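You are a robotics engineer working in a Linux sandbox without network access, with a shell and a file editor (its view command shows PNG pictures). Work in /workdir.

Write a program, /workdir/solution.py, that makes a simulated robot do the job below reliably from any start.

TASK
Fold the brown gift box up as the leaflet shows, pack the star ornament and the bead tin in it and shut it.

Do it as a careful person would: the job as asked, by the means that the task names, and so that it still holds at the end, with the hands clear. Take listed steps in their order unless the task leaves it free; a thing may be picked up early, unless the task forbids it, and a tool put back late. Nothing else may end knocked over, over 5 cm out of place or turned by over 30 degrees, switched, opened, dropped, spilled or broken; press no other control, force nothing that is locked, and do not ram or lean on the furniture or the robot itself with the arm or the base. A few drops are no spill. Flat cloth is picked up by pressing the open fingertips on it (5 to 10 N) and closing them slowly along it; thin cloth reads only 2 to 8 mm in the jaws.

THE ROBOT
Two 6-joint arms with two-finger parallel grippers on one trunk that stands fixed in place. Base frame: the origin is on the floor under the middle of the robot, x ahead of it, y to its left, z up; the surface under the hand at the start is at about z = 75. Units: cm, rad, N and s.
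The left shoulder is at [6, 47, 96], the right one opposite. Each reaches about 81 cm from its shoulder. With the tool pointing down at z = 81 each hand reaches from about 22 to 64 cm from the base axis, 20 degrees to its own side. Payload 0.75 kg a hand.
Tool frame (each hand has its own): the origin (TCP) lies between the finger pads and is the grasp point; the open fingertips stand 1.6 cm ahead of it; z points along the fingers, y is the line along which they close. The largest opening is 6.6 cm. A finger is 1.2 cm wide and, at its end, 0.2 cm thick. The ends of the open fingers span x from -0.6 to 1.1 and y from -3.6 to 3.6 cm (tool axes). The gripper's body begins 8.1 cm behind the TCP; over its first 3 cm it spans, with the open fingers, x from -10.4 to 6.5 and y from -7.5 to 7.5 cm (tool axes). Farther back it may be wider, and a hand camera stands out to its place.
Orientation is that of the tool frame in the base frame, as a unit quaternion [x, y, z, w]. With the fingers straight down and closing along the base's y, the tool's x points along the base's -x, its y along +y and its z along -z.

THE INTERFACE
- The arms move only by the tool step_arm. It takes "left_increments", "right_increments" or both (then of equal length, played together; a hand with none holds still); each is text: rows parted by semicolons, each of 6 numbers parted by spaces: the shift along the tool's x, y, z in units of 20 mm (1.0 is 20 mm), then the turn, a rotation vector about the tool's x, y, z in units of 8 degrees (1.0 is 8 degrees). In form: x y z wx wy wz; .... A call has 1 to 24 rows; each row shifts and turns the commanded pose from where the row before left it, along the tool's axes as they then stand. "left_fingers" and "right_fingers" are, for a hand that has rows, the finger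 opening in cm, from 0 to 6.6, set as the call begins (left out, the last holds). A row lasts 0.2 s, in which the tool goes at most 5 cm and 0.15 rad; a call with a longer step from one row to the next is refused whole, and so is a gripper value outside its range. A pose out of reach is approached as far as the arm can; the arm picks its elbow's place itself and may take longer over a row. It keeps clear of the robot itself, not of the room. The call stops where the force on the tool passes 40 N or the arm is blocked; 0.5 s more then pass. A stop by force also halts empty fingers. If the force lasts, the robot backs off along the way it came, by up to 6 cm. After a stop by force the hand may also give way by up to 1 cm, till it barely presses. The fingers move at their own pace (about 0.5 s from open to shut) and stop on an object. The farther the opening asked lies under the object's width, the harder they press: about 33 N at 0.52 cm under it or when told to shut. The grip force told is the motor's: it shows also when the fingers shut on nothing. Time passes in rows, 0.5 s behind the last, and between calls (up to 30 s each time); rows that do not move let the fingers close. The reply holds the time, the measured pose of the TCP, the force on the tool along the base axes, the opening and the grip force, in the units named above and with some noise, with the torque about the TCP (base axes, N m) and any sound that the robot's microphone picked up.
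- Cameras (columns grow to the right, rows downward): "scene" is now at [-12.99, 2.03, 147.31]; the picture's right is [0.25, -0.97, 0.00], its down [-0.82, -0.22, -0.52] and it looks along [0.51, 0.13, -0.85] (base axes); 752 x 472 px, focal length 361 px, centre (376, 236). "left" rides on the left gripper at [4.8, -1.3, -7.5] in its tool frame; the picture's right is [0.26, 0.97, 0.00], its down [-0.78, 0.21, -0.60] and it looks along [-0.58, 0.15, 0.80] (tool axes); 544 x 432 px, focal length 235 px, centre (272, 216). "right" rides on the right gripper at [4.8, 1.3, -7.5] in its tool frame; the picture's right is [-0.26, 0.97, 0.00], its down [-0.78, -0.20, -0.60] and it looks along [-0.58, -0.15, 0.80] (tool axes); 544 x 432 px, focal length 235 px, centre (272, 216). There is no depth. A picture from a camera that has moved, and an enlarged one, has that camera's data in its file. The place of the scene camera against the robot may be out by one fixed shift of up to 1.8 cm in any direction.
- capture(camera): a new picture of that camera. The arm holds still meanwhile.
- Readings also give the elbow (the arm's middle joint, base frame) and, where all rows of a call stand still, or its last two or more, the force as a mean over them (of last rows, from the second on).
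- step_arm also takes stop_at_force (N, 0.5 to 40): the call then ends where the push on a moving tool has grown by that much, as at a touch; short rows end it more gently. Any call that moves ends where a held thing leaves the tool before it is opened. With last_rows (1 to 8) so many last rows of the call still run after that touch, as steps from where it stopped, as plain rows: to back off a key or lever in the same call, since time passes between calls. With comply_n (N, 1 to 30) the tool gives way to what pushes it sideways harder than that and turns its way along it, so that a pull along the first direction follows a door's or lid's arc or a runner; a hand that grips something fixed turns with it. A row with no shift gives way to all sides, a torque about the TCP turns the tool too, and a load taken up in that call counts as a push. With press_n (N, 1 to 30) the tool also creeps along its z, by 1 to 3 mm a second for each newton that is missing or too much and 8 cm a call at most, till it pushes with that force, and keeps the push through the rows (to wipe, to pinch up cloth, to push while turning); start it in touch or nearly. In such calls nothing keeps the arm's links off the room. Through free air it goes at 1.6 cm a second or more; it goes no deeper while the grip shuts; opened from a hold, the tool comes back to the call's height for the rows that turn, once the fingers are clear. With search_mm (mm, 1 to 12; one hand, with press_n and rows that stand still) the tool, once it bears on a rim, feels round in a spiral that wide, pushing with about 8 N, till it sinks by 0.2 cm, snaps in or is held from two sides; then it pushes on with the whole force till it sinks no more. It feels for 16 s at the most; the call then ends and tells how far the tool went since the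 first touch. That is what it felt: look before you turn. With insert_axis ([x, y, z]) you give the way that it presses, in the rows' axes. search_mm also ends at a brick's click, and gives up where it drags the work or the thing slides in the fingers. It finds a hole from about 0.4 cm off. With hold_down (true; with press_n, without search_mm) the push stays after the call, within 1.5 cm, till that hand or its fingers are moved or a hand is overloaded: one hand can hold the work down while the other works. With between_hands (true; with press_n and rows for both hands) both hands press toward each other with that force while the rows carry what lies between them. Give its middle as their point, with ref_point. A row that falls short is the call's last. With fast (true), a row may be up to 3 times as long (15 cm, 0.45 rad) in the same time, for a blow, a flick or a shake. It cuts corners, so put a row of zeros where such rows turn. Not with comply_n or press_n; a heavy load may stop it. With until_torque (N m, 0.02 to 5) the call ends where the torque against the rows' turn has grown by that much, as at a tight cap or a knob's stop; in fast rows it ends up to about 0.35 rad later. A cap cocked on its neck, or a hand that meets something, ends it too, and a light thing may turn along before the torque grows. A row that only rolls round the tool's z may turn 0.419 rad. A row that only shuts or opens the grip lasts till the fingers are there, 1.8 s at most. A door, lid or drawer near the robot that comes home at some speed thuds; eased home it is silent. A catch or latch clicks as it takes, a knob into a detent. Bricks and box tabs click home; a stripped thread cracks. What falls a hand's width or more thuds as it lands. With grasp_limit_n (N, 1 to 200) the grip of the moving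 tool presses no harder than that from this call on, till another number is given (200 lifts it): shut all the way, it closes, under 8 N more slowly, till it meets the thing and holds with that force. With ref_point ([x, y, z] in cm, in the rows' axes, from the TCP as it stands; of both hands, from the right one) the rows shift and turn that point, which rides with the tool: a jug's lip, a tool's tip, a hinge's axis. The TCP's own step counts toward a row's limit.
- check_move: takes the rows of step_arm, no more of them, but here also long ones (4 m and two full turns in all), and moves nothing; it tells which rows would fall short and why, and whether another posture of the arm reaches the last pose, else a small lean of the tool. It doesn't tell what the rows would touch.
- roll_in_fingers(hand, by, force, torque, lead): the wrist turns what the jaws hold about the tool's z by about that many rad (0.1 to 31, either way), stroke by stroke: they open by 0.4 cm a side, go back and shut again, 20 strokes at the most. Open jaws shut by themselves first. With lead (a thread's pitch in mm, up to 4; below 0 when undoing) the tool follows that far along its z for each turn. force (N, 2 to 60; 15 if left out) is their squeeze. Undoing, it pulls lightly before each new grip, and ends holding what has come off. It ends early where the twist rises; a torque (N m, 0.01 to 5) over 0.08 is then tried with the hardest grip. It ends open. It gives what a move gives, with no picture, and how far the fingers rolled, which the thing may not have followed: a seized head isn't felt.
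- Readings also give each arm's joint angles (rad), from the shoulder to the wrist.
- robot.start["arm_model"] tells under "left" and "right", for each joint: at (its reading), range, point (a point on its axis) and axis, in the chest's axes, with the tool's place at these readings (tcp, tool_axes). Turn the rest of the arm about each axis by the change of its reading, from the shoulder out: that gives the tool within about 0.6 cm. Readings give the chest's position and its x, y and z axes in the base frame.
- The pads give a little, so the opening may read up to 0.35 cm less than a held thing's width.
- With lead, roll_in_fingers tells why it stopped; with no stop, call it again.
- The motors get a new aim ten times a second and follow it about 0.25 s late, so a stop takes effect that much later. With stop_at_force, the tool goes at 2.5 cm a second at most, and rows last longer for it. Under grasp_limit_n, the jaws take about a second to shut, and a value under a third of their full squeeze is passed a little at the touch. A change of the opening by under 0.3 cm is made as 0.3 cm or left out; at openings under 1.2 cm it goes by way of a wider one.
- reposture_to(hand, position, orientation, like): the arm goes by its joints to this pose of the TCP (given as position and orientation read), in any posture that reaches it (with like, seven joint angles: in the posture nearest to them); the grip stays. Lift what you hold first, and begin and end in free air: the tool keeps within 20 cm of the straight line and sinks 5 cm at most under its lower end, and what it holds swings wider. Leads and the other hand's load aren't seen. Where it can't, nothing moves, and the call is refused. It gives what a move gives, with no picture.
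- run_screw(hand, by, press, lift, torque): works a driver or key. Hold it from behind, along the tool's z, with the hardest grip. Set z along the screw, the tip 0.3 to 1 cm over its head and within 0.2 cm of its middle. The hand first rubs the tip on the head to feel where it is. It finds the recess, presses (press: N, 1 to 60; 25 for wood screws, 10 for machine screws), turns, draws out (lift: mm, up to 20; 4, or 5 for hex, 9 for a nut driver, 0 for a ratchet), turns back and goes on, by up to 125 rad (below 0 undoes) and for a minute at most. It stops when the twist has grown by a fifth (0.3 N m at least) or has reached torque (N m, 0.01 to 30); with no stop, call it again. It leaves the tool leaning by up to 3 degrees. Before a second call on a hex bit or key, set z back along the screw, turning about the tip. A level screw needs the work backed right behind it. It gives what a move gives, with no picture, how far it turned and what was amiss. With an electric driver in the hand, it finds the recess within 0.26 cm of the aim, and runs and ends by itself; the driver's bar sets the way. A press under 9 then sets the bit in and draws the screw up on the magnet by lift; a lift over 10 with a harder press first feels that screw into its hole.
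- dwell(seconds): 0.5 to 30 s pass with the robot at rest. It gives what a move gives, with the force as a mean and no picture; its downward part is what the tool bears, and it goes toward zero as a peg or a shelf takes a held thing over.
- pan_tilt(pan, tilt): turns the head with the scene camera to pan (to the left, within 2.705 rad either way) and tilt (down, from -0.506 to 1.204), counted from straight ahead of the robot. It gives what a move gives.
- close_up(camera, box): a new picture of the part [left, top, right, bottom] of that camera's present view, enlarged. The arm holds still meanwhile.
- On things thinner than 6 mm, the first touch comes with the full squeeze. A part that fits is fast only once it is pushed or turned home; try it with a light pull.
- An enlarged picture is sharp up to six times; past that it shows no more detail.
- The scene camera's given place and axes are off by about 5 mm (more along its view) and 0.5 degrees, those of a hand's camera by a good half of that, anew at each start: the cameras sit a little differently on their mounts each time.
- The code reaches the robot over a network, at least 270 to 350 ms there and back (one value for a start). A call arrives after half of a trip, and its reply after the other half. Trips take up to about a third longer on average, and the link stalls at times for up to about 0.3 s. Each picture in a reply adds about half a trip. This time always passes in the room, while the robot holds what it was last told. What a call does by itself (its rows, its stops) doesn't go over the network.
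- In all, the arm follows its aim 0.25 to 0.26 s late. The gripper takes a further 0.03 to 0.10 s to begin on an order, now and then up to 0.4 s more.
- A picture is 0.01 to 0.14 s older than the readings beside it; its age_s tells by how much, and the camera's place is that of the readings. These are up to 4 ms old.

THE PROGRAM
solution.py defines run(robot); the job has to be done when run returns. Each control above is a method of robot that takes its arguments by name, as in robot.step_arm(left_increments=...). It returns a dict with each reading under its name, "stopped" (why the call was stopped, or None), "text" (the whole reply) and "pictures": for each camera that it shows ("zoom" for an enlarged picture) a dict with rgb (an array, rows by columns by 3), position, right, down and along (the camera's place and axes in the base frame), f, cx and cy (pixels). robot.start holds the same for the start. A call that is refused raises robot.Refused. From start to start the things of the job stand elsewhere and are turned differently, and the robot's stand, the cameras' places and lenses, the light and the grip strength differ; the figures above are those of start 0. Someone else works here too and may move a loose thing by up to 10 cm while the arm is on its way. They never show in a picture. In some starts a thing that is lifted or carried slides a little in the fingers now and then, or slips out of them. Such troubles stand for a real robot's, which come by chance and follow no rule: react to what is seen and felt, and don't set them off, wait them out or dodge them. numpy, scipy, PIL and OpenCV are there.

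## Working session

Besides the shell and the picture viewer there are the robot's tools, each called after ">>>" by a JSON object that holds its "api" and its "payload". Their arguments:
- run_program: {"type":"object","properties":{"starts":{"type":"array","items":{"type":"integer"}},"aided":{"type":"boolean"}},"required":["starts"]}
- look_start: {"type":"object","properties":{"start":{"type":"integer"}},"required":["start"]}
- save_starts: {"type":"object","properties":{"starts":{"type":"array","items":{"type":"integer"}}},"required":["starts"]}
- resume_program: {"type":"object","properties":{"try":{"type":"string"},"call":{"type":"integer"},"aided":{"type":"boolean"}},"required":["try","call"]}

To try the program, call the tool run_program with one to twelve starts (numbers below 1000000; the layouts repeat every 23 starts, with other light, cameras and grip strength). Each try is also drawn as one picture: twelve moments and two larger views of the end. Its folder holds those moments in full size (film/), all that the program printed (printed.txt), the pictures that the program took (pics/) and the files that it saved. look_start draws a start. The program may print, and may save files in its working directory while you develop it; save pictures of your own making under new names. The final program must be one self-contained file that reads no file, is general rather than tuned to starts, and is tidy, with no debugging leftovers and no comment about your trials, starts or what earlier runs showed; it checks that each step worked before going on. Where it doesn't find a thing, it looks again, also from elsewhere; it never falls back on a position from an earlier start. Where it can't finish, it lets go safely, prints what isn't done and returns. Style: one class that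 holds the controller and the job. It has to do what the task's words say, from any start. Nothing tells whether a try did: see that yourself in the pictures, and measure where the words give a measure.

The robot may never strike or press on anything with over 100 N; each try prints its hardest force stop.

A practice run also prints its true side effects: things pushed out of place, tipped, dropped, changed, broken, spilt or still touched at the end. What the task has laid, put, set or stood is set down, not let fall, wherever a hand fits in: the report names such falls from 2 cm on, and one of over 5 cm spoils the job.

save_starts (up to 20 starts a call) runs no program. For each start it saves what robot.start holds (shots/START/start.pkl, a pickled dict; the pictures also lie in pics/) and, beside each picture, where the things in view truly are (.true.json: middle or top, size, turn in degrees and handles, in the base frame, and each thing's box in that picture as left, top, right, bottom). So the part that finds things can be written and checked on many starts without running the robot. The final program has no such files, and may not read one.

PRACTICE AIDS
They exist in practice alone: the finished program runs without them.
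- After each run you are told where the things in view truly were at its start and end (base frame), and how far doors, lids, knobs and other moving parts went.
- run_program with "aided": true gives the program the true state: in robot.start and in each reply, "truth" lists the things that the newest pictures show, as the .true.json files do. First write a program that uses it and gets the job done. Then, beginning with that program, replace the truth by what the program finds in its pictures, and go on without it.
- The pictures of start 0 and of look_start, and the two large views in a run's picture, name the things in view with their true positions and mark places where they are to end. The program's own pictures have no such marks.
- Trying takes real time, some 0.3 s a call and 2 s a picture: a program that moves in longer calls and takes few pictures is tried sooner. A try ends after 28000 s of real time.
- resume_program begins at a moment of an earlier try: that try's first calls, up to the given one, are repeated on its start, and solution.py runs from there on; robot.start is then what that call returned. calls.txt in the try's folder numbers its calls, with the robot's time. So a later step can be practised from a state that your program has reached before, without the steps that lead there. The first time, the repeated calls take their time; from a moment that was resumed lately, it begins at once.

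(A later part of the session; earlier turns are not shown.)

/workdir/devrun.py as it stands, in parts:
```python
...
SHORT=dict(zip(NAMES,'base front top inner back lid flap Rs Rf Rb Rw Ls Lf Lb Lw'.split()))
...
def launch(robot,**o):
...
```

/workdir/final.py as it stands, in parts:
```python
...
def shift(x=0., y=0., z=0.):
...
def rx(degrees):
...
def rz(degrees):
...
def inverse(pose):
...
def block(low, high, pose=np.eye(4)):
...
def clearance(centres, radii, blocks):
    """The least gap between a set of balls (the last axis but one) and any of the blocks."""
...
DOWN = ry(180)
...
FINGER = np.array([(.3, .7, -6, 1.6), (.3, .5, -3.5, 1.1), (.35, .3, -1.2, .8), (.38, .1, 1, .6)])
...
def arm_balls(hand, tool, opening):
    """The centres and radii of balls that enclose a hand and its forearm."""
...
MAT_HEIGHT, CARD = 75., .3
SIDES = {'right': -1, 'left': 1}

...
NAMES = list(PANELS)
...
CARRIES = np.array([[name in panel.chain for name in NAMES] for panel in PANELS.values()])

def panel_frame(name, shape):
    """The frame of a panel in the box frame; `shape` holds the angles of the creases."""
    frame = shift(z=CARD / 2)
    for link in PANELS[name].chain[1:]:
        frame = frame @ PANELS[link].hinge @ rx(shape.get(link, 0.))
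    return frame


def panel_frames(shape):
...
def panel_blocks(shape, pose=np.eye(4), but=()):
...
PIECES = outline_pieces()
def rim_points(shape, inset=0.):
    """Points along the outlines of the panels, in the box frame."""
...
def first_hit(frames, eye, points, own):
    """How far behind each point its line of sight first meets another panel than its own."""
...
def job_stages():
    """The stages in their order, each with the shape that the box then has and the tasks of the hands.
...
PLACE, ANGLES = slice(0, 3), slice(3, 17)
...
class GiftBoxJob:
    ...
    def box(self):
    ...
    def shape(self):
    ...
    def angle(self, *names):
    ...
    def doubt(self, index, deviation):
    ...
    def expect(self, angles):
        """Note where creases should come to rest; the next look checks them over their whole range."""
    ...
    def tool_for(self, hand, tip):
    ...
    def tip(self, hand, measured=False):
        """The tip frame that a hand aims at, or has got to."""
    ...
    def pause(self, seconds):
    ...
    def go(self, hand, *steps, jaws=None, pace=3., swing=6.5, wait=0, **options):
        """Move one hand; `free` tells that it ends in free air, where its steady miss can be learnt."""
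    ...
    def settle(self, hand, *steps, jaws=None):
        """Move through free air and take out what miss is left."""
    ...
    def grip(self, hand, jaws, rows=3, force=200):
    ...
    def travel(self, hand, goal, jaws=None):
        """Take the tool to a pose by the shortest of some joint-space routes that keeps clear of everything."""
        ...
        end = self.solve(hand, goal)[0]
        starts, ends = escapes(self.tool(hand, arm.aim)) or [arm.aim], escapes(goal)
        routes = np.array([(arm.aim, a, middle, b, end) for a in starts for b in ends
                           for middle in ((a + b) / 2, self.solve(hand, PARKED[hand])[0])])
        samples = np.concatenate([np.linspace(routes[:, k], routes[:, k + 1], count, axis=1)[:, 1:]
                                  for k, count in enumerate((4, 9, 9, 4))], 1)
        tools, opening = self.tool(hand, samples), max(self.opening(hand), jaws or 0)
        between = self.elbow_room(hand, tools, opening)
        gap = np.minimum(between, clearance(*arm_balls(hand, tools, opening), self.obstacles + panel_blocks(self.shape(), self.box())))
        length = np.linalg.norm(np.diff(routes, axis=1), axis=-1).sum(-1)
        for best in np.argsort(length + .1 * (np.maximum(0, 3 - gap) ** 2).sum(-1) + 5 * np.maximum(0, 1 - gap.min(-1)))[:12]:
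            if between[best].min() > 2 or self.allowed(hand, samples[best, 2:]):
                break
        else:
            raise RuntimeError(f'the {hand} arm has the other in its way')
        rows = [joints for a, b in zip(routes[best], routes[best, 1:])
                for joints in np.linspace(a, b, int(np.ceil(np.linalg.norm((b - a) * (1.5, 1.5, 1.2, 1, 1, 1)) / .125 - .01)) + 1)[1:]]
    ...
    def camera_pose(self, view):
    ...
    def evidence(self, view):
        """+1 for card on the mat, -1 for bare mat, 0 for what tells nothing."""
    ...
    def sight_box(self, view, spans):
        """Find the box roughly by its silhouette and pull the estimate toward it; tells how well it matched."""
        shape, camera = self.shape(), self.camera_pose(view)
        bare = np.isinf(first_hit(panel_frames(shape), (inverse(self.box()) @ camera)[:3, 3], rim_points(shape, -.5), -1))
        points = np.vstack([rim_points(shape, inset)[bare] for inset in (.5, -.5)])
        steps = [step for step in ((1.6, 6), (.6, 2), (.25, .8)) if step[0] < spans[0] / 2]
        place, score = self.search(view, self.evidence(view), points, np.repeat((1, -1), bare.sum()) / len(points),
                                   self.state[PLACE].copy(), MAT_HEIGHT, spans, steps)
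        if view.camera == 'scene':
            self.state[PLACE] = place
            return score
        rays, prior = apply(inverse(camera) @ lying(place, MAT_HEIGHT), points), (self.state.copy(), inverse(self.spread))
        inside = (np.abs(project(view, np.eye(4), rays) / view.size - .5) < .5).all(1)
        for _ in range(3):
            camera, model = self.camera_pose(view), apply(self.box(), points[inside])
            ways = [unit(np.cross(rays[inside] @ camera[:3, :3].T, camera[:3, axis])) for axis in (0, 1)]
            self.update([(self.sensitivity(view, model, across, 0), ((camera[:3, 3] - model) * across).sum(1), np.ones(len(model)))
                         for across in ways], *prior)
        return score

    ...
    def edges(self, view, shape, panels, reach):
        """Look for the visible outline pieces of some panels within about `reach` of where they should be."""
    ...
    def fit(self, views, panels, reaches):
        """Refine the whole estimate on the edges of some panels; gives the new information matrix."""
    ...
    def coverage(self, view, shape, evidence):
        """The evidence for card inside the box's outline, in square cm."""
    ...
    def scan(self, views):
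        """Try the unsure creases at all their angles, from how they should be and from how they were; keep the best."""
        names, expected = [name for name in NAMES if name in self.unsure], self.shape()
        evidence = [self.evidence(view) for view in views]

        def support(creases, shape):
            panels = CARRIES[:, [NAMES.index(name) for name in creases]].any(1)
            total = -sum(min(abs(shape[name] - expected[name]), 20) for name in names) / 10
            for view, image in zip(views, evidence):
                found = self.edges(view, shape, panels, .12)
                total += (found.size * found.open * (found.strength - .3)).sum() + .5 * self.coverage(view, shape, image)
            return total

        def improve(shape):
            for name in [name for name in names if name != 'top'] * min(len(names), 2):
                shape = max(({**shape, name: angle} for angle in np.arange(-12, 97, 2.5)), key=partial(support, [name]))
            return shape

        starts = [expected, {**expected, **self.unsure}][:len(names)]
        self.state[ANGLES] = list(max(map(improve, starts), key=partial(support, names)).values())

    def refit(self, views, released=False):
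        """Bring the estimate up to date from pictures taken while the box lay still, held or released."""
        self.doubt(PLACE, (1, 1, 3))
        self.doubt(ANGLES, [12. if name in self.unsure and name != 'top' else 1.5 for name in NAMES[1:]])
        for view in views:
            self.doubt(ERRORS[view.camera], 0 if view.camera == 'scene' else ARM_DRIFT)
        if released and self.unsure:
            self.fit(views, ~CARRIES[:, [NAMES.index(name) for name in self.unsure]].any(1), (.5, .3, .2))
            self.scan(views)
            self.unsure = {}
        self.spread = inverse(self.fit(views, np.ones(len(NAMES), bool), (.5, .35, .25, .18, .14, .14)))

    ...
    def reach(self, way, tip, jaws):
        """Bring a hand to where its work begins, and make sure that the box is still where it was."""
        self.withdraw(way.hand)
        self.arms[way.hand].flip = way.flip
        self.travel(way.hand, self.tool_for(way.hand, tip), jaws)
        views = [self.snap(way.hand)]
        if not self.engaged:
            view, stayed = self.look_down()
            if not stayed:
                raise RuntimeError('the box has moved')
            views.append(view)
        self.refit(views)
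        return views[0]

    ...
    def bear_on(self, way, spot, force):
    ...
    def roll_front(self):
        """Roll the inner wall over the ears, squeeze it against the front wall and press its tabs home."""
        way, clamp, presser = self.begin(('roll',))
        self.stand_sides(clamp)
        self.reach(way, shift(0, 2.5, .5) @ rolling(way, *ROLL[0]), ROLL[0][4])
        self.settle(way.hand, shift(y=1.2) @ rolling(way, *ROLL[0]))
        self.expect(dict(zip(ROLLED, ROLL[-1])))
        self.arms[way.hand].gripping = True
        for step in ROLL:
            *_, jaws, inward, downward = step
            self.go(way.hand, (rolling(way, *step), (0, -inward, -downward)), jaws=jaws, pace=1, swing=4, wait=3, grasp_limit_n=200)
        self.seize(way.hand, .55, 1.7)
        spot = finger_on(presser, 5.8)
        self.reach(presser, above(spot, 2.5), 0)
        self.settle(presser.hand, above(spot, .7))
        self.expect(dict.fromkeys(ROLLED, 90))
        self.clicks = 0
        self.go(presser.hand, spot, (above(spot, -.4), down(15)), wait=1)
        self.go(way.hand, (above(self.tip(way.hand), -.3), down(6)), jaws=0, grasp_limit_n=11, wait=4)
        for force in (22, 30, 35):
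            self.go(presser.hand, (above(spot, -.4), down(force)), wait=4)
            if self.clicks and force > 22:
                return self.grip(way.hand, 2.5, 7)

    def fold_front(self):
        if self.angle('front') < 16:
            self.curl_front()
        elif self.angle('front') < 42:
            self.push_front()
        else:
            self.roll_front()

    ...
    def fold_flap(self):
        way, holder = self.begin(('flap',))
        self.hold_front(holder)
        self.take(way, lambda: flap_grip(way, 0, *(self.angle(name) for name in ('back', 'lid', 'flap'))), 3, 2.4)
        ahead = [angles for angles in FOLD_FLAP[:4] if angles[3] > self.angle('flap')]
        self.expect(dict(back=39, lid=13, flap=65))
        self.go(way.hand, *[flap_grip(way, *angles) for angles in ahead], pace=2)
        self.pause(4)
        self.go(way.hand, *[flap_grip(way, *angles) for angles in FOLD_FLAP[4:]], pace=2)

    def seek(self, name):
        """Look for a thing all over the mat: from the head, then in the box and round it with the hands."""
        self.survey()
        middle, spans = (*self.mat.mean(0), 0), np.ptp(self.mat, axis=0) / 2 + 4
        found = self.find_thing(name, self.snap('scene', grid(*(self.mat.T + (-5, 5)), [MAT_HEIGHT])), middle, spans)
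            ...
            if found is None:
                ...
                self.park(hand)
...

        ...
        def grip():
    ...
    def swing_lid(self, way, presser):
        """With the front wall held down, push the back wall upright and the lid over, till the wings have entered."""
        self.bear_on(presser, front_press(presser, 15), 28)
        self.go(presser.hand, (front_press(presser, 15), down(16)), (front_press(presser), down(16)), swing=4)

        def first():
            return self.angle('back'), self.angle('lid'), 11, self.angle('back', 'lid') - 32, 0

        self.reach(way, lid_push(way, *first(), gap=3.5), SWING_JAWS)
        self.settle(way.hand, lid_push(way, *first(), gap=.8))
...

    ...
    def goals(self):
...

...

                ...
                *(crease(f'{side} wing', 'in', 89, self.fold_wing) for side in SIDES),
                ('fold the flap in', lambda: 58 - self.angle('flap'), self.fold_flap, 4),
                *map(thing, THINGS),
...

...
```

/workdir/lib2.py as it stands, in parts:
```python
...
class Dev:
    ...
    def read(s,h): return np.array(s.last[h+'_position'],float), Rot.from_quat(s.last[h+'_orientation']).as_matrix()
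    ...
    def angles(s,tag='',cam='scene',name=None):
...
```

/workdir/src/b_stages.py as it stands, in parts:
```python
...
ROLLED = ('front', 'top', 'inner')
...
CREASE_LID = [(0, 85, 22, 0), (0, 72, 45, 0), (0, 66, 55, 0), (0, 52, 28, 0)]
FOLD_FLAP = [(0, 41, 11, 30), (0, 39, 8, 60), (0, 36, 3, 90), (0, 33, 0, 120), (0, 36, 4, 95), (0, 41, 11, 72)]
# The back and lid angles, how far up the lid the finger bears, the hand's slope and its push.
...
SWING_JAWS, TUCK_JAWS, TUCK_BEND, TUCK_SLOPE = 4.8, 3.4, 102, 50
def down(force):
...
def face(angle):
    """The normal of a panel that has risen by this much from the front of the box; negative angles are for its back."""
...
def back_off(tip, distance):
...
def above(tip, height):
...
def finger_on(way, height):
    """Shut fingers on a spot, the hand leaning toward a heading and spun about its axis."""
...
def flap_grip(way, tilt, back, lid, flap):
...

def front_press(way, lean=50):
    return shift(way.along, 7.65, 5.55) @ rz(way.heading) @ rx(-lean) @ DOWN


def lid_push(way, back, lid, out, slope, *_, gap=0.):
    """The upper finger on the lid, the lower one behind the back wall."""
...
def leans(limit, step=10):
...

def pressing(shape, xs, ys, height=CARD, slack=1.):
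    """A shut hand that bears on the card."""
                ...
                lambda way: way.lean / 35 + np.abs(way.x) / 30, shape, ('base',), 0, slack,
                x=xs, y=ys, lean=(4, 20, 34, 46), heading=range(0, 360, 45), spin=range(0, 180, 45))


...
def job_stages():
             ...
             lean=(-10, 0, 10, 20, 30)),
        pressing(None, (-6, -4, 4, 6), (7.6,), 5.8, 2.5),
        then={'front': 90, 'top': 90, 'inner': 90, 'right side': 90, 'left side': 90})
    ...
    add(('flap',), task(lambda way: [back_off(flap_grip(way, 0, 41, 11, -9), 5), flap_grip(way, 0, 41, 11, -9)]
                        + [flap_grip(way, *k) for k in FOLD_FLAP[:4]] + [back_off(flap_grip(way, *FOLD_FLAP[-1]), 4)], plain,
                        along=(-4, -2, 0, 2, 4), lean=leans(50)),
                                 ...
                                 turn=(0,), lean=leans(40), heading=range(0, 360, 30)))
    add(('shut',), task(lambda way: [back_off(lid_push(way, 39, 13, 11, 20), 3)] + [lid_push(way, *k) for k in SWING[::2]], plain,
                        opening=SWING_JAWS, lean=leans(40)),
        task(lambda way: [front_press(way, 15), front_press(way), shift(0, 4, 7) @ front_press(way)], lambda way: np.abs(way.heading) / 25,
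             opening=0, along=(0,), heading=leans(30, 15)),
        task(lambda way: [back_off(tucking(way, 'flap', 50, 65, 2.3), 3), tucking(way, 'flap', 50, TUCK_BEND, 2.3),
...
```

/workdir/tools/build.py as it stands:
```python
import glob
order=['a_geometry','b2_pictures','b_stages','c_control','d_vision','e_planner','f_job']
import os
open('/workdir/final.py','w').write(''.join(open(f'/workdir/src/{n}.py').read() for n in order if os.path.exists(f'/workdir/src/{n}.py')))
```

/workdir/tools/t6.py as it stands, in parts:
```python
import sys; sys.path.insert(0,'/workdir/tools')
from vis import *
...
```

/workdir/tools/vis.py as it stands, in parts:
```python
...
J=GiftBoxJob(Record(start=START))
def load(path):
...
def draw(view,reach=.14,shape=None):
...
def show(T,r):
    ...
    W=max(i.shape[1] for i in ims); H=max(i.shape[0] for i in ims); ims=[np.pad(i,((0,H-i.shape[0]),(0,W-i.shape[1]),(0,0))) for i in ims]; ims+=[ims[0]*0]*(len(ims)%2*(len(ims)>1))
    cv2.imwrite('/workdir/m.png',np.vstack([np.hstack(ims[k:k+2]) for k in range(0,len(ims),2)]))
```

```bash
cd /workdir; awk '/BEGIN roll/,0' runs/063_start0/printed.txt | cut -c1-230 | head -50; for r in 059 060 061 062; do grep -l "BEGIN roll" runs/${r}_start0/*.txt; done
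```

```text
[314 725s] BEGIN roll [35.6 -1.5  9.1] cost 1.9 ['left 5 20 0', 'right 0 0', 'right -6 7.6 4 225 135 0']
[317 760s] fit 43 sr 0s true [35.6 -1.6  9. ] perr [0.  0.1 0.1]  | inner=44(+7) Rw=1(+3) Lw=1(-3)
[327 778s] fit 44 l 0s true [35.4 -1.6  9. ] perr [ 0.1  0.  -0.1]  | inner=44(+6) Rs=92(+1) Ls=92(+1)
[338 798s] TEXT stopped in row 3 (left hand): the held thing left the tool; the commanded pose is now the measured one
[345 808s] fit 45 r 0s true [35.7 -2.   9. ] perr [ 0.1  0.3 -0.1]  | front=91(+1) top=55(-0) inner=123(+4) Rs=92(-1) Rf=90(-4) Ls=92(+2) Lf=90(-4) Lw=1(-3)
[362 841s] fit 46 slr 5s true [37.2  3.3 20. ] perr [0.1 0.  0.3]  | front=52(+41) top=33(+57) inner=77(+13) Rs=86(-8) Rw=1(+3) Ls=86(-3) REPAIRED
[362 841s] GOAL fold the front up and roll it in lack 20 real 102
[362 841s] BEGIN roll [37.2  3.3 20. ] cost 1.9 ['left 5 10 0', 'right 0 180', 'right -6 7.6 20 225 45 0']
[366 853s] fit 47 sr 0s true [37.2  3.3 20. ] perr [-0.  -0.   0.3]  | Rs=81(+4) Ls=81(+3)
[376 870s] fit 48 l 0s true [37.2  3.3 20. ] perr [ 0.1 -0.2  0. ]  | Rs=88(+1) Ls=89(+2)
Trying to fold the front up and roll it in: the left jaws hold 4.9 cm.
[399 912s] fit 49 slr 5s true [37.2  3.3 20. ] perr [-0.  -0.   0.1]  | front=52(-3) top=13(+22) inner=81(-18) Rs=79(-1) Ls=79(+2) REPAIRED
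Not done: fold the front up and roll it in; fold the right back ear clear of the back; fold the left back ear clear of the back; fold the back up; fold the right wing in; fold the left wing in; fold the flap in; pack the star orna
[399 912s] END real 146
runs/059_start0/printed.txt
runs/060_start0/printed.txt
runs/062_start0/printed.txt
```

```bash
cd /workdir; cat > tools/ed.py <<'E'
A,B,B2,C,D,E,F=['/workdir/src/'+n for n in ('a_geometry.py','b_stages.py','b2_pictures.py','c_control.py','d_vision.py','e_planner.py','f_job.py')]
def sub(path,a,b):
    s=open(path).read(); assert s.count(a)==1,(path,s.count(a),a); open(path,'w').write(s.replace(a,b))
def between(path,a,b,new):
    s=open(path).read(); i=s.index(a); j=s.index(b,i); open(path,'w').write(s[:i]+new+s[j:])
E
python - <<'E'
import sys; sys.path.insert(0,'/workdir/tools')
from ed import *
sub(D,"        self.doubt(PLACE, (1, 1, 3))\n","        self.doubt(PLACE, (.25, .25, 1) if self.engaged else (1, 1, 3))\n")
sub(B,"FOLD_FLAP = [(0, 41, 11, 30), (0, 39, 8, 60), (0, 36, 3, 90), (0, 33, 0, 120), (0, 36, 4, 95), (0, 41, 11, 72)]",
"FOLD_FLAP = [(0, 41, 11, 30), (0, 39, 8, 60), (0, 36, 3, 90), (0, 33, 0, 120)]\nLIFT_LID = [(0, 40, 4, 95), (0, 52, 8, 75), (0, 66, 10, 66)]")
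sub(B,"""[flap_grip(way, *k) for k in FOLD_FLAP[:4]] + [back_off(flap_grip(way, *FOLD_FLAP[-1]), 4)], plain,""","""[flap_grip(way, *k) for k in FOLD_FLAP + LIFT_LID[-1:]] + [back_off(flap_grip(way, 0, 44, 12, 68), 4)], plain,""")
between(F,"        ahead = [angles for","    def seek(","""        ahead = [angles for angles in FOLD_FLAP if angles[3] > self.angle('flap') + 8]
        self.expect(dict(back=41, lid=13, flap=65))
        for path, pull, seconds in ((ahead, 5, 4), (LIFT_LID, 3, 2.5)):
            self.go(way.hand, *[(flap_grip(way, *angles), pull * face(90 - sum(angles[1:3]))) for angles in path], pace=2)
            self.pause(seconds)
        self.go(way.hand, flap_grip(way, 0, 44, 12, 68), pace=2)

""")
sub(F,"('fold the flap in', lambda: 58 - self.angle('flap'), self.fold_flap, 4),","('fold the flap in', lambda: max(58 - self.angle('flap'), 46 - self.angle('back', 'lid')), self.fold_flap, 4),")
# top press
sub(B,"""def front_press(way, lean=50):
    return shift(way.along, 7.65, 5.55) @ rz(way.heading) @ rx(-lean) @ DOWN""","""def top_press(way):
    return shift(way.along, 7.5, 5.6) @ rz(way.spin) @ DOWN


def front_press(way):
    return shift(way.along, 7.6, 5.55) @ rz(way.heading) @ rx(-50) @ DOWN""")
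sub(B,"""[front_press(way, 15), front_press(way), shift(0, 4, 7) @ front_press(way)], lambda way: np.abs(way.heading) / 25,
             opening=0, along=(0,), heading=leans(30, 15)),""","""[top_press(way), front_press(way), shift(0, 4, 7) @ front_press(way)],
             lambda way: np.abs(way.heading) / 25, opening=0, along=(0,), heading=leans(30, 15), spin=(-60, 60)),""")
sub(F,"""        self.bear_on(presser, front_press(presser, 15), 28)
        self.go(presser.hand, (front_press(presser, 15), down(16)), (front_press(presser), down(16)), swing=4)
""","""        self.bear_on(presser, top_press(presser), 30)
        self.pause(1)
        self.go(presser.hand, top_press(presser), above(top_press(presser), 1.5))
        self.settle(presser.hand, above(front_press(presser), 1.5), above(front_press(presser), .8))
        self.go(presser.hand, front_press(presser), (front_press(presser), down(16)), pace=1.2)
""")
sub(F,"return self.angle('back'), self.angle('lid'), 11, self.angle('back', 'lid') - 32, 0","return self.angle('back'), self.angle('lid'), 11.5, max(17, self.angle('back', 'lid') - 32), 0")
sub(F,"self.reach(way, lid_push(way, *first(), gap=3.5), SWING_JAWS)","self.reach(way, back_off(lid_push(way, *first(), gap=1.2), 2.5), SWING_JAWS)")
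sub(B,"[back_off(lid_push(way, 39, 13, 11, 20), 3)]","[back_off(lid_push(way, 37, 13, 11.5, 18, gap=1.2), 2.5)]")
# goal collisions
sub(F,"""        self.travel(way.hand, self.tool_for(way.hand, tip), jaws)
        views""","""        tool = self.tool_for(way.hand, tip)
        centres, radii = (part[:-2 * len(FINGER)] for part in arm_balls(way.hand, tool, jaws))
        if clearance(centres, radii, self.obstacles + [TABLE]) < -.7:
            raise RuntimeError(f'there is no room for the {way.hand} hand')
        self.travel(way.hand, tool, jaws)
        views""")
sub(A,"SIDES = {'right': -1, 'left': 1}","TABLE = block((0, -199, 0), (199, 199, MAT_HEIGHT))\nSIDES = {'right': -1, 'left': 1}")
sub(C,"""        gap = np.minimum(between, clearance(*arm_balls(hand, tools, opening), self.obstacles + panel_blocks(self.shape(), self.box())))""",
"""        solids = [TABLE] + self.obstacles + panel_blocks(self.shape(), self.box())
        gap = np.minimum(between, clearance(*arm_balls(hand, tools, opening), solids))""")
# roll press with re-aiming
between(F,"        spot = finger_on(presser, 5.8)","    def fold_front(","""        spot = finger_on(presser, 5.8)
        self.reach(presser, above(spot, 2.5), 0)
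        self.expect(dict.fromkeys(ROLLED, 90))
        self.clicks = 0
        for aside in (0, -.35, .35):
            aim = shift(y=aside) @ spot
            self.settle(presser.hand, above(aim, .7))
            self.go(presser.hand, aim, (above(aim, -.4), down(15)), wait=1)
            self.go(way.hand, (self.tip(way.hand) if aside else above(self.tip(way.hand), -.3), down(6)), jaws=0, grasp_limit_n=11, wait=4)
            for force in (22, 30, 35):
                self.go(presser.hand, (above(aim, -.4), down(force)), wait=4)
                if self.clicks and force > 22:
                    return self.grip(way.hand, 2.5, 7)
            self.grip(way.hand, 0)
            self.go(presser.hand, aim, above(aim, 1.2))
        raise RuntimeError('the tabs have not clicked')

""")
sub(B,"pressing(None, (-6, -4, 4, 6), (7.6,), 5.8, 2.5)","pressing(None, (-6, -4, 4, 6), (7.5,), 5.8, 2.5, (45, 90, 135))")
sub(B,"def pressing(shape, xs, ys, height=CARD, slack=1.):","def pressing(shape, xs, ys, height=CARD, slack=1., spins=(0, 45, 90, 135)):")
sub(B,"spin=range(0, 180, 45))","spin=spins)")
E
python tools/build.py; python - <<'E'
import sys; sys.path.insert(0,'/workdir')
from final import *
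print(face(90-33), panel_frame('lid',dict(back=33))[:3,1])
E
(V=1 python tools/dry.py 0 | tail -10)
```

```text
[ 0.         -0.83867057  0.54463904] [-1.02707523e-16 -8.38670568e-01  5.44639035e-01]
   ('back',) [36.5 -3.5 22.5] cost 2.0 best 2.1 ['right 3.0 10.0 180.0', 'left 4.0 20.0 0.0']
   ('wing', 'right wing') [36.5 -3.5 22.5] cost 0.4 best 0.0 ['right 24.0 180.0', 'left 0.0 0.0 0.0']
   haul left [36.5 -3.5 22.5] -> [36.5  2.5  7.5]
   ('wing', 'left wing') [36.5  2.5  7.5] cost 0.9 best 0.0 ['right 19.0 180.0', 'left 0.0 0.0 0.0']
   ('flap',) [36.5  2.5  7.5] cost 2.0 best 1.0 ['right 4.0 20.0 180.0', 'left 0.0 10.0 0.0']
   ('seat', 'star ornament') [36.5  2.5  7.5] cost 0.1 best 0.0 ['left 0.0 0.0 330.0 0.0']
   ('seat', 'bead tin') [36.5  2.5  7.5] cost 0.1 best 0.0 ['left 0.0 0.0 330.0 0.0']
   ('shut',) [36.5  2.5  7.5] cost 0.4 best 0.2 ['right 0.0 0.0', 'left 0.0 0.0 -60.0 0.0', 'left 0.0 0.0']
The box is folded, packed and shut.
 robot time 989 calls 361 pics 86 real 55 hauls 8 worst [(2.0, ('flap',)), (2.0, ('back',)), (1.8, ('roll',)), (1.7, ('push',)), (1.1, ('pinch', 'inner'))]
```

```bash
cd /workdir; cat > solution.py <<'E'
import sys; sys.path.insert(0,'/workdir')
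from devrun import launch
def run(robot): launch(robot,REPAIR=False,DETAIL=('flap!','shut!'),TRIES=2,resume='/workdir/runs/066_start0/ck484.pkl')
E
```

```text
(no output)
```

>>> {"api": "resume_program", "payload": {"try": "066_start0", "call": 484, "aided": true}}

```text
start 0: the program ran to its end; ended at 1250 s after 68 calls; force stops 0; side effects: none; picture: runs/067_start0/film.png
truly, at the start (base frame, cm): brown gift box middle [42.7, -3.7, 75.1], turned 168.0 degrees; star ornament middle [35.1, 19.8, 76.4], turned -58.0 degrees; brown gift box inside top [42.7, -3.9, 75.3], turned 168.0 degrees; bead tin middle [43.7, 23.2, 76.4], turned -68.0 degrees; brown gift box right back ear middle [30.6, -12.1, 75.1], turned to 0.0 degrees (shut 90.0, open 0.0); ornament board middle [39.5, 21.5, 75.3], turned -68.0 degrees; brown gift box right side middle [32.7, -1.6, 75.1], turned to -0.0 degrees (shut 90.0, open 0.0); brown gift box right front ear middle [35.0, 8.9, 75.1], turned to -0.0 degrees (shut 90.0, open 0.0); brown gift box back wall middle [40.5, -14.2, 75.1], turned to -0.0 degrees (shut 90.0, open 0.0); brown gift box inner wall middle [46.1, 12.4, 75.1], turned to 0.0 degrees (shut 90.0, open 0.0); brown gift box right lid wing middle [29.4, -22.6, 75.1], turned to 0.0 degrees (shut 90.0, open 0.0); brown gift box wall top middle [45.5, 9.6, 75.1], turned to -0.0 degrees (shut 90.0, open 0.0); brown gift box front wall middle [44.9, 6.8, 75.1], turned to -0.0 degrees (shut 90.0, open 0.0); folded yellow t-shirt middle [40.0, 41.5, 78.1], turned -89.0 degrees; brown gift box lid middle [38.4, -24.2, 75.1], turned to 0.0 degrees (shut 90.0, open 0.0); folded red t-shirt middle [41.0, 41.9, 76.0], turned -91.0 degrees
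truly, at the end (base frame, cm): brown gift box middle [37.1, 2.4, 75.1], turned 175.0 degrees; star ornament middle [35.1, 19.7, 76.4], turned -58.0 degrees; brown gift box inside top [37.1, 2.3, 75.3], turned 175.0 degrees; bead tin middle [43.7, 23.2, 76.4], turned -68.0 degrees; brown gift box lid flap middle [34.8, -24.0, 86.0], turned to 49.1 degrees (shut 90.0, open 0.0); paint dabber middle [39.0, -39.5, 78.9], turned 90.0 degrees; folded yellow t-shirt middle [40.0, 41.5, 78.1], turned -89.0 degrees; folded red t-shirt middle [41.0, 41.9, 76.0], turned -91.0 degrees; brown gift box right lid wing middle [28.3, -15.8, 81.8], turned to 88.9 degrees (shut 90.0, open 0.0); orange beaker middle [49.0, -41.0, 77.3], turned 90.0 degrees; brown gift box lid middle [35.4, -17.2, 79.9], turned to 23.4 degrees (shut 90.0, open 0.0); brown gift box left lid wing middle [42.7, -17.1, 81.8], turned to 90.0 degrees (shut 90.0, open 0.0); ornament board middle [39.5, 21.5, 75.3], turned -68.0 degrees; brown gift box wall top middle [37.8, 10.3, 80.4], turned to 73.1 degrees (shut 90.0, open 0.0); brown gift box front wall middle [37.8, 10.6, 77.7], turned to 89.7 degrees (shut 90.0, open 0.0); brown gift box inner wall middle [37.8, 9.9, 77.9], turned to 105.8 degrees (shut 90.0, open 0.0)
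truly, parts that move: brown gift box right back ear turns from 90 (shut) to 0 (open) degrees: 0 at the start, 0 to 87.4 on the way, 86.5 at the end; brown gift box right side turns from 90 (shut) to 0 (open) degrees: -0 at the start, -0 to 90.7 on the way, 90.3 at the end; brown gift box right front ear turns from 90 (shut) to 0 (open) degrees: -0 at the start, -0 to 90.5 on the way, 89.6 at the end; brown gift box back wall turns from 90 (shut) to 0 (open) degrees: -0 at the start, -0 to 46.7 on the way, 8.5 at the end; brown gift box inner wall turns from 90 (shut) to 0 (open) degrees: 0 at the start, 0 to 105.8 on the way, 105.8 at the end; brown gift box right lid wing turns from 90 (shut) to 0 (open) degrees: 0 at the start, 0 to 152.3 on the way, 88.9 at the end; brown gift box wall top turns from 90 (shut) to 0 (open) degrees: -0 at the start, -0 to 82.1 on the way, 73.1 at the end; brown gift box front wall turns from 90 (shut) to 0 (open) degrees: -0 at the start, -0 to 90.6 on the way, 89.7 at the end
Trying to fold the flap in: the left jaws hold 0.0 cm.
Not done: fold the flap in; pack the star ornament; pack the bead tin; shut the lid
[552 1249s] END real 108
```

```bash
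cd /workdir; grep -vE "  move|thing" runs/067_start0/log.txt | cut -c1-260
```

```text
[484 1102s] GOAL fold the flap in lack 80 real 36
[488 1140s] fit 57 ls 0s true [ 37.6  -1.3 -21. ] perr [ 0.1 -0.1 -0.6]  | inner=102(-3) Rw=90(-3) Lb=86(+3)
[495 1152s] haul left [ 37.7  -1.4 -21.6] -> [37.5  4.  -0. ]
[499 1158s] fit 58 sl 0s true [37.3  4.1  0. ] perr [ 0.1 -0.1 -0.1]  | inner=104(-5) Lb=86(+3)
[499 1158s] BEGIN flap [37.4  4.  -0.1] cost 2.3 ['right 0 50 0', 'left 0 0 0']
[502 1164s] fit 59 ls 0s true [37.3  4.1  0. ] perr [ 0.1 -0.1 -0.1]  | inner=104(-3)
[508 1171s] peek 26 go [37.3  4.1  0. ] 0  | l op 2.54 tip [-0.05  7.74  1.85] miss [-0.  -0.1 -0.2] F [0 1 1]
[510 1173s] peek 27 go [37.3  4.2  0. ] 0  | l op 0.82 tip [-0.08  7.74  1.8 ] miss [-0.1 -0.1 -0.2] F [1 1 5]
[513 1182s] fit 60 r 0s true [37.3  4.2  0. ] perr [-0.   0.   0.5]  | inner=105(-4)
[519 1188s] peek 28 go [37.3  4.1  0. ] 0  | l op 0.82 tip [0.13 7.58 1.8 ] miss [-0.1 -0.1 -0.2] F [1 0 4] r op 2.96 tip [ -0.06 -22.91  16.62] miss [-0.1  0.3  0.4] F [-2 -1  1]
[521 1190s] peek 29 go [37.3  4.1  0. ] 0 flap=-25 | l op 0.82 tip [0.13 7.57 1.8 ] miss [-0.1 -0.1 -0.2] F [1 0 4] r op 0.20 tip [  0.03 -22.95  16.49] miss [0.  0.2 0.3] F [-3 -3  1]
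[523 1195s] peek 30 go [37.6  3.4  2. ] 7 lid=55 flap=85 | l op 0.86 tip [-0.07  6.75  2.59] miss [-0.3 -0.9  0.6] F [-3 -1 13] r op 0.35 tip [ -0.58 -21.41  14.44] miss [-0.6  2.2  2.4] F [-9  5 25]
[526 1203s] peek 31 go [37.6  3.6  3. ] 3 lid=32 flap=60 | l op 0.86 tip [0.07 7.08 2.09] miss [-0.2 -0.6  0.1] F [ 1 -1  5] r op 0.20 tip [ -0.09 -12.48  20.98] miss [-0.1  0.   0.3] F [-2 -5 -2]
[529 1209s] peek 32 go [37.6  3.7  2. ] 2 flap=63 | l op 0.82 tip [0.05 7.13 2.04] miss [-0.2 -0.5  0. ] F [ 1 -1  3] r op 0.20 tip [  0.09 -19.21  17.89] miss [0.1 0.1 0.1] F [ 1  4 -1]
[538 1226s] fit 61 s 2s true [37.4  3.7  1. ] perr [ -0.3  -1.  -11.5]  | inner=106(-4) lid=25(-25) flap=49(-43) Lw=90(+4)
[538 1226s] GOAL fold the flap in lack 52 real 99
[538 1226s] BEGIN flap [ 37.1   2.7 -10.5] cost 2.1 ['right 0 40 0', 'left 0 0 0']
[541 1233s] fit 62 ls 0s true [37.4  3.7  1. ] perr [-0.7 -0.7 -9.4]  | inner=106(-4) back=10(+37) lid=25(-26) Rs=90(-3) Rb=87(+6) Lw=90(+6)
[546 1239s] peek 33 go [37.8  3.3  1. ] 0  | l op 2.61 tip [0.62 7.08 5.27] miss [ 0.6 -0.7  3.3] F [-11   8  36]
[548 1242s] peek 34 go [37.1  2.4 -5. ] 0  | l op 0.00 tip [0.73 6.98 5.61] miss [ 0.7 -0.8  3.6] F [0 0 1]
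[548 1242s] TROUBLE fold the flap in the left jaws hold 0.0 cm @ ['fold_flap', 'hold_front', 'take', 'seize']
[552 1249s] fit 63 sl 0s true [37.1  2.4 -5. ] perr [ 0.1  0.  -0.5]  | back=8(+37) lid=23(-26) flap=49(-41) Rb=86(+7) Lw=90(+6)
[552 1249s] END real 108
```

```bash
cd /workdir; python - <<'E'
import sys; sys.path.insert(0,'/workdir/tools')
from ed import *
sub(B,"""[back_off(flap_grip(way, 0, 44, 12, 68), 4)], plain,
                        along=(-4, -2, 0, 2, 4), lean=leans(50)),""","""[back_off(flap_grip(way, 0, 44, 12, 68), 4)], plain,
                        {**shape, 'back': 35, 'lid': 5}, ('flap',), .3, along=(-4, -2, 0, 2, 4), lean=leans(40, 8)),""")
between(D,"        shape, camera = self.shape(), self.camera_pose(view)\n        bare =","        points = np.vstack([rim_points(shape, inset)","""        shape, camera = self.shape(), self.camera_pose(view)
        eye, bare = (inverse(self.box()) @ camera)[:3, 3], ~carried_by(self.unsure)[PIECES.panel]
        for state in (shape, {**shape, **self.unsure}):
            bare &= np.isinf(first_hit(panel_frames(state), eye, rim_points(shape, -.5), -1))
""")
sub(D,"panels = CARRIES[:, [NAMES.index(name) for name in creases]].any(1)\n            total","panels = carried_by(creases)\n            total")
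sub(D,"self.fit(views, ~CARRIES[:, [NAMES.index(name) for name in self.unsure]].any(1), (.5, .3, .2))","self.fit(views, ~carried_by(self.unsure), (.5, .3, .2))")
sub(A,"def panel_frame(name, shape):",'''def carried_by(creases):
    return CARRIES[:, [NAMES.index(name) for name in creases]].any(1)


def panel_frame(name, shape):''')
between(D,"        def improve(shape):","        starts = [expected","""        def improve(shape):
            for name in [name for name in names if name != 'top'] * min(len(names), 2):
                trials = [{**shape, name: angle} for angle in np.arange(-12, 97, 2.5)]
                child = {'back': 'lid', 'lid': 'flap', 'front': 'inner'}.get(name)
                if child in names:
                    trials += [{**trial, child: shape[child] + shape[name] - trial[name]} for trial in trials[::2]]
                shape = max(trials, key=partial(support, [name]))
            return shape

""")
E
python tools/build.py; python - <<'E'
import sys; sys.path.insert(0,'/workdir')
from final import *
t=job_stages()['flap',].tasks[0]
print(t.names); print(np.round(t.costs.reshape(5,-1,2)[...,0],1)); print(np.round(t.costs.reshape(5,-1,2)[...,1],1))
E
cat > tools/t7.py <<'E'
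"""replay a released fit including the sighting, from the previous fit's place: t7.py RUN fitno..."""
from vis import *
for n in sys.argv[2:]:
    path=glob.glob('/workdir/runs/%s_*/fit%03d.pkl'%(sys.argv[1],int(n)))[0]; r,views,T=load(path)
    J.state[PLACE]=pickle.load(open(path[:-7]+'%03d.pkl'%(int(n)-1),'rb'))['after'][PLACE]; t=time.time()
    sc=J.sight_box(views[0],(13,13,30)); print(J.state[PLACE]-T.place,sc); J.refit(views,True); print(n,show(T,r),'%.1fs'%(time.time()-t))
E
cd tools; python t7.py 067 61; python t7.py 066 53 56 59 65 67;  python t7.py 063 46 49
```

```text
['along', 'lean', 'flip']
[[18.3 16.4 15.   2.8  0.7  0.3  0.7  1.   4.2 15.4 19.1]
 [18.3  4.9  2.2  1.3  0.5  0.2  0.5  0.8  1.3  4.1 15.9]
 [17.4 15.8 15.4  2.4  0.3  0.   0.3  0.6  1.1 15.2 18.7]
 [20.4 18.8  4.4  0.8  0.5  0.2  0.5  0.8  3.5 15.4 18.7]
 [15.6  3.2  1.4  1.   0.7  0.3  0.7  3.1 15.2 16.8 17.9]]
[[17.9 16.8 15.2  3.1  0.7  0.3  0.7  1.   1.4  3.2 15.6]
 [18.7 15.4  3.5  0.8  0.5  0.2  0.5  0.8  4.4 18.8 20.4]
 [18.7 15.2  1.1  0.6  0.3  0.   0.3  2.4 15.4 15.8 17.4]
 [15.9  4.1  1.3  0.8  0.5  0.2  0.5  1.3  2.2  4.9 18.3]
 [19.1 15.4  4.2  1.   0.7  0.3  0.7  2.8 15.  16.4 18.3]]
[ 0.1 -0.1 -1.3] 0.8338765817766006
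61 [ 0.1 -0.1 -0.2] lid=25(-0) flap=49(+2) 2.1s
[0.2 0.  1. ] 0.8583876877252398
53 [ 0.  -0.1  0.1] inner=101(+4) flap=1(+1) Rw=90(-2) Lb=86(+3) 2.5s
[-0.   0.1 -1.5] 0.8019760537661625
56 [ 0.1 -0.1 -0.6] flap=-23(+1) Rw=90(-3) Lb=86(+3) Lw=90(+2) 2.4s
[ 0.1  0.1 -0.7] 0.9160474984135144
59 [ 0.1 -0.  -0.5] inner=104(+3) back=23(-3) lid=15(+3) flap=62(-0) Lb=86(+3) 5.8s
[ 0.1  0.1 -0.5] 0.6415102087421566
65 [ 0.1 -0.  -0.4] top=75(+3) back=11(+8) lid=15(+3) flap=65(-3) 0.1s
[-0.  -0.1 -2.5] 0.6026202124903963
67 [ 0.1 -0.1 -0.3] lid=12(+5) flap=68(-6) Lw=90(+3) 0.1s
[0.2 0.  0.1] 0.9790189740332689
46 [0.1 0.  0.3] front=52(+41) inner=77(+70) Rs=86(-8) Rw=1(+3) Ls=86(-3) 5.8s
[ 0.1 -0.2  0. ] 0.9811048523861575
49 [-0.  -0.   0.1] front=52(-3) inner=81(+4) Rs=79(-1) Ls=79(+2) 5.8s
```

```bash
cd /workdir/tools; cat > t8.py <<'E'
"""support of truth vs estimate: t8.py RUN fitno"""
from vis import *
for n in sys.argv[2:]:
    path=glob.glob('/workdir/runs/%s_*/fit%03d.pkl'%(sys.argv[1],int(n)))[0]; r,views,T=load(path); names=list(J.unsure); print(J.unsure,[v.camera for v in views])
    J.refit(views,True); print(show(T,r)); est=J.shape(); tr={**est,**r['known'],**T.angles}
    for tag,sh in (('est',est),('true',tr)):
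        out=[]
        for v in views:
            f=J.edges(v,sh,carried_by(names),.12); out.append('%s edge %.1f (n=%.0f) cov %.1f'%(v.camera,(f.size*f.open*(f.strength-.3)).sum(),(f.size*f.open).sum(),.5*J.coverage(v,sh,J.evidence(v))))
        print(tag,{SHORT[k]:round(sh[k]) for k in names},out)
    ims=[draw(v,shape=sh) for v in views[:1] for sh in (est,tr)]
    cv2.imwrite('/workdir/m.png',np.hstack(ims))
E
K=0.8 python t8.py 063 46
```

```text
{'left side': np.float64(80.18442405541744), 'right side': np.float64(75.29824146351066), 'front': np.float64(48.43520033037601), 'top': np.float64(8.50190574149971), 'inner': np.float64(50.227211059007985)} ['scene', 'left', 'right']
[ -1.2  -5.2 -10.9] front=52(+6) inner=77(-14) Rs=86(+13) Rw=1(+3) Ls=86(-55) Lw=1(-3)
est {'Ls': 32, 'Rs': 99, 'front': 59, 'top': 9, 'inner': 88} ['scene edge -28.4 (n=142) cov 133.1', 'left edge -2.9 (n=32) cov 183.8', 'right edge 20.3 (n=55) cov 135.9']
true {'Ls': 86, 'Rs': 86, 'front': 52, 'top': 33, 'inner': 77} ['scene edge -28.6 (n=152) cov 128.2', 'left edge -3.5 (n=31) cov 167.0', 'right edge 6.8 (n=51) cov 128.0']
```

View /workdir/m.png

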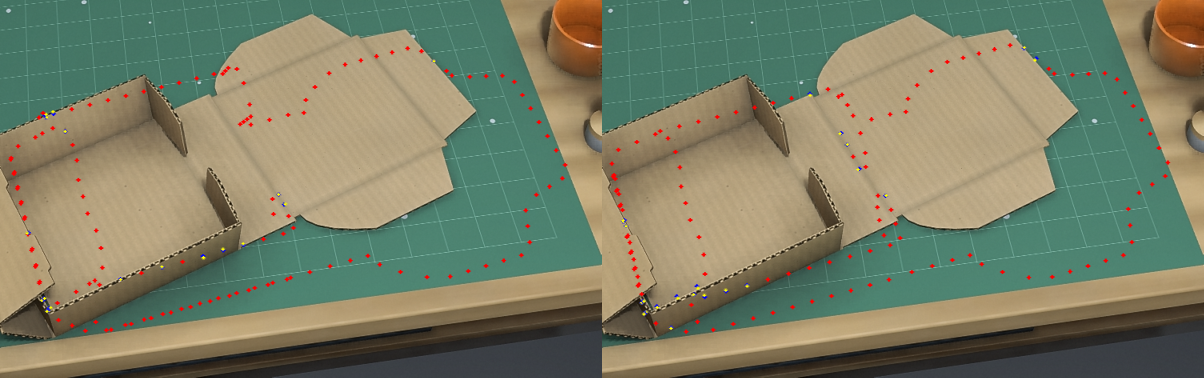

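>>> {"api": "resume_program", "payload": {"try": "066_start0", "call": 484, "aided": true}}

```text
start 0: the program ran to its end; ended at 1436 s after 174 calls; force stops 0; side effects: none; picture: runs/068_start0/film.png
truly, at the start (base frame, cm): brown gift box middle [42.7, -3.7, 75.1], turned 168.0 degrees; star ornament middle [35.1, 19.8, 76.4], turned -58.0 degrees; brown gift box inside top [42.7, -3.9, 75.3], turned 168.0 degrees; bead tin middle [43.7, 23.2, 76.4], turned -68.0 degrees; brown gift box right back ear middle [30.6, -12.1, 75.1], turned to 0.0 degrees (shut 90.0, open 0.0); ornament board middle [39.5, 21.5, 75.3], turned -68.0 degrees; brown gift box right side middle [32.7, -1.6, 75.1], turned to -0.0 degrees (shut 90.0, open 0.0); brown gift box right front ear middle [35.0, 8.9, 75.1], turned to -0.0 degrees (shut 90.0, open 0.0); brown gift box back wall middle [40.5, -14.2, 75.1], turned to -0.0 degrees (shut 90.0, open 0.0); brown gift box inner wall middle [46.1, 12.4, 75.1], turned to 0.0 degrees (shut 90.0, open 0.0); brown gift box right lid wing middle [29.4, -22.6, 75.1], turned to 0.0 degrees (shut 90.0, open 0.0); brown gift box wall top middle [45.5, 9.6, 75.1], turned to -0.0 degrees (shut 90.0, open 0.0); brown gift box front wall middle [44.9, 6.8, 75.1], turned to -0.0 degrees (shut 90.0, open 0.0); folded yellow t-shirt middle [40.0, 41.5, 78.1], turned -89.0 degrees; brown gift box lid middle [38.4, -24.2, 75.1], turned to 0.0 degrees (shut 90.0, open 0.0); folded red t-shirt middle [41.0, 41.9, 76.0], turned -91.0 degrees
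truly, at the end (base frame, cm): brown gift box middle [37.6, 2.8, 75.1], turned -164.0 degrees; star ornament middle [34.6, 1.4, 76.1], turned -53.0 degrees; brown gift box inside top [37.6, 2.7, 75.3], turned -164.0 degrees; bead tin middle [41.1, 3.3, 76.1], turned -83.0 degrees; paint dabber middle [39.0, -39.5, 78.9], turned 90.0 degrees; folded yellow t-shirt middle [40.0, 41.5, 78.1], turned -89.0 degrees; folded red t-shirt middle [41.0, 41.9, 76.0], turned -91.0 degrees; orange beaker middle [49.0, -41.0, 77.3], turned 90.0 degrees; brown gift box lid flap middle [41.8, -11.7, 94.8], turned to 64.8 degrees (shut 90.0, open 0.0); brown gift box right lid wing middle [34.1, -11.1, 87.1], turned to 89.8 degrees (shut 90.0, open 0.0); ornament board middle [39.5, 21.5, 75.3], turned -68.0 degrees; brown gift box lid middle [41.5, -10.7, 86.1], turned to 24.6 degrees (shut 90.0, open 0.0); brown gift box wall top middle [35.4, 10.4, 80.3], turned to 86.1 degrees (shut 90.0, open 0.0); brown gift box front wall middle [35.3, 10.7, 77.7], turned to 89.4 degrees (shut 90.0, open 0.0); brown gift box right front ear middle [30.8, 9.0, 77.7], turned to 89.6 degrees (shut 90.0, open 0.0); brown gift box inner wall middle [35.5, 10.0, 77.8], turned to 93.0 degrees (shut 90.0, open 0.0)
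truly, parts that move: brown gift box right back ear turns from 90 (shut) to 0 (open) degrees: 0 at the start, 0 to 90.1 on the way, 87 at the end; brown gift box right side turns from 90 (shut) to 0 (open) degrees: -0 at the start, -0 to 90.4 on the way, 90.2 at the end; brown gift box right front ear turns from 90 (shut) to 0 (open) degrees: -0 at the start, -0 to 90 on the way, 89.6 at the end; brown gift box back wall turns from 90 (shut) to 0 (open) degrees: -0 at the start, -0 to 90.5 on the way, 46.5 at the end; brown gift box inner wall turns from 90 (shut) to 0 (open) degrees: 0 at the start, 0 to 106.9 on the way, 93 at the end; brown gift box right lid wing turns from 90 (shut) to 0 (open) degrees: 0 at the start, 0 to 89.9 on the way, 89.8 at the end; brown gift box wall top turns from 90 (shut) to 0 (open) degrees: -0 at the start, -0 to 86.9 on the way, 86.1 at the end; brown gift box front wall turns from 90 (shut) to 0 (open) degrees: -0 at the start, -0 to 90.5 on the way, 89.4 at the end
Trying to shut the lid: a wing has caught on a side.
Trying to shut the lid: a wing has caught on a side.
Not done: shut the lid
[658 1436s] END real 218
```

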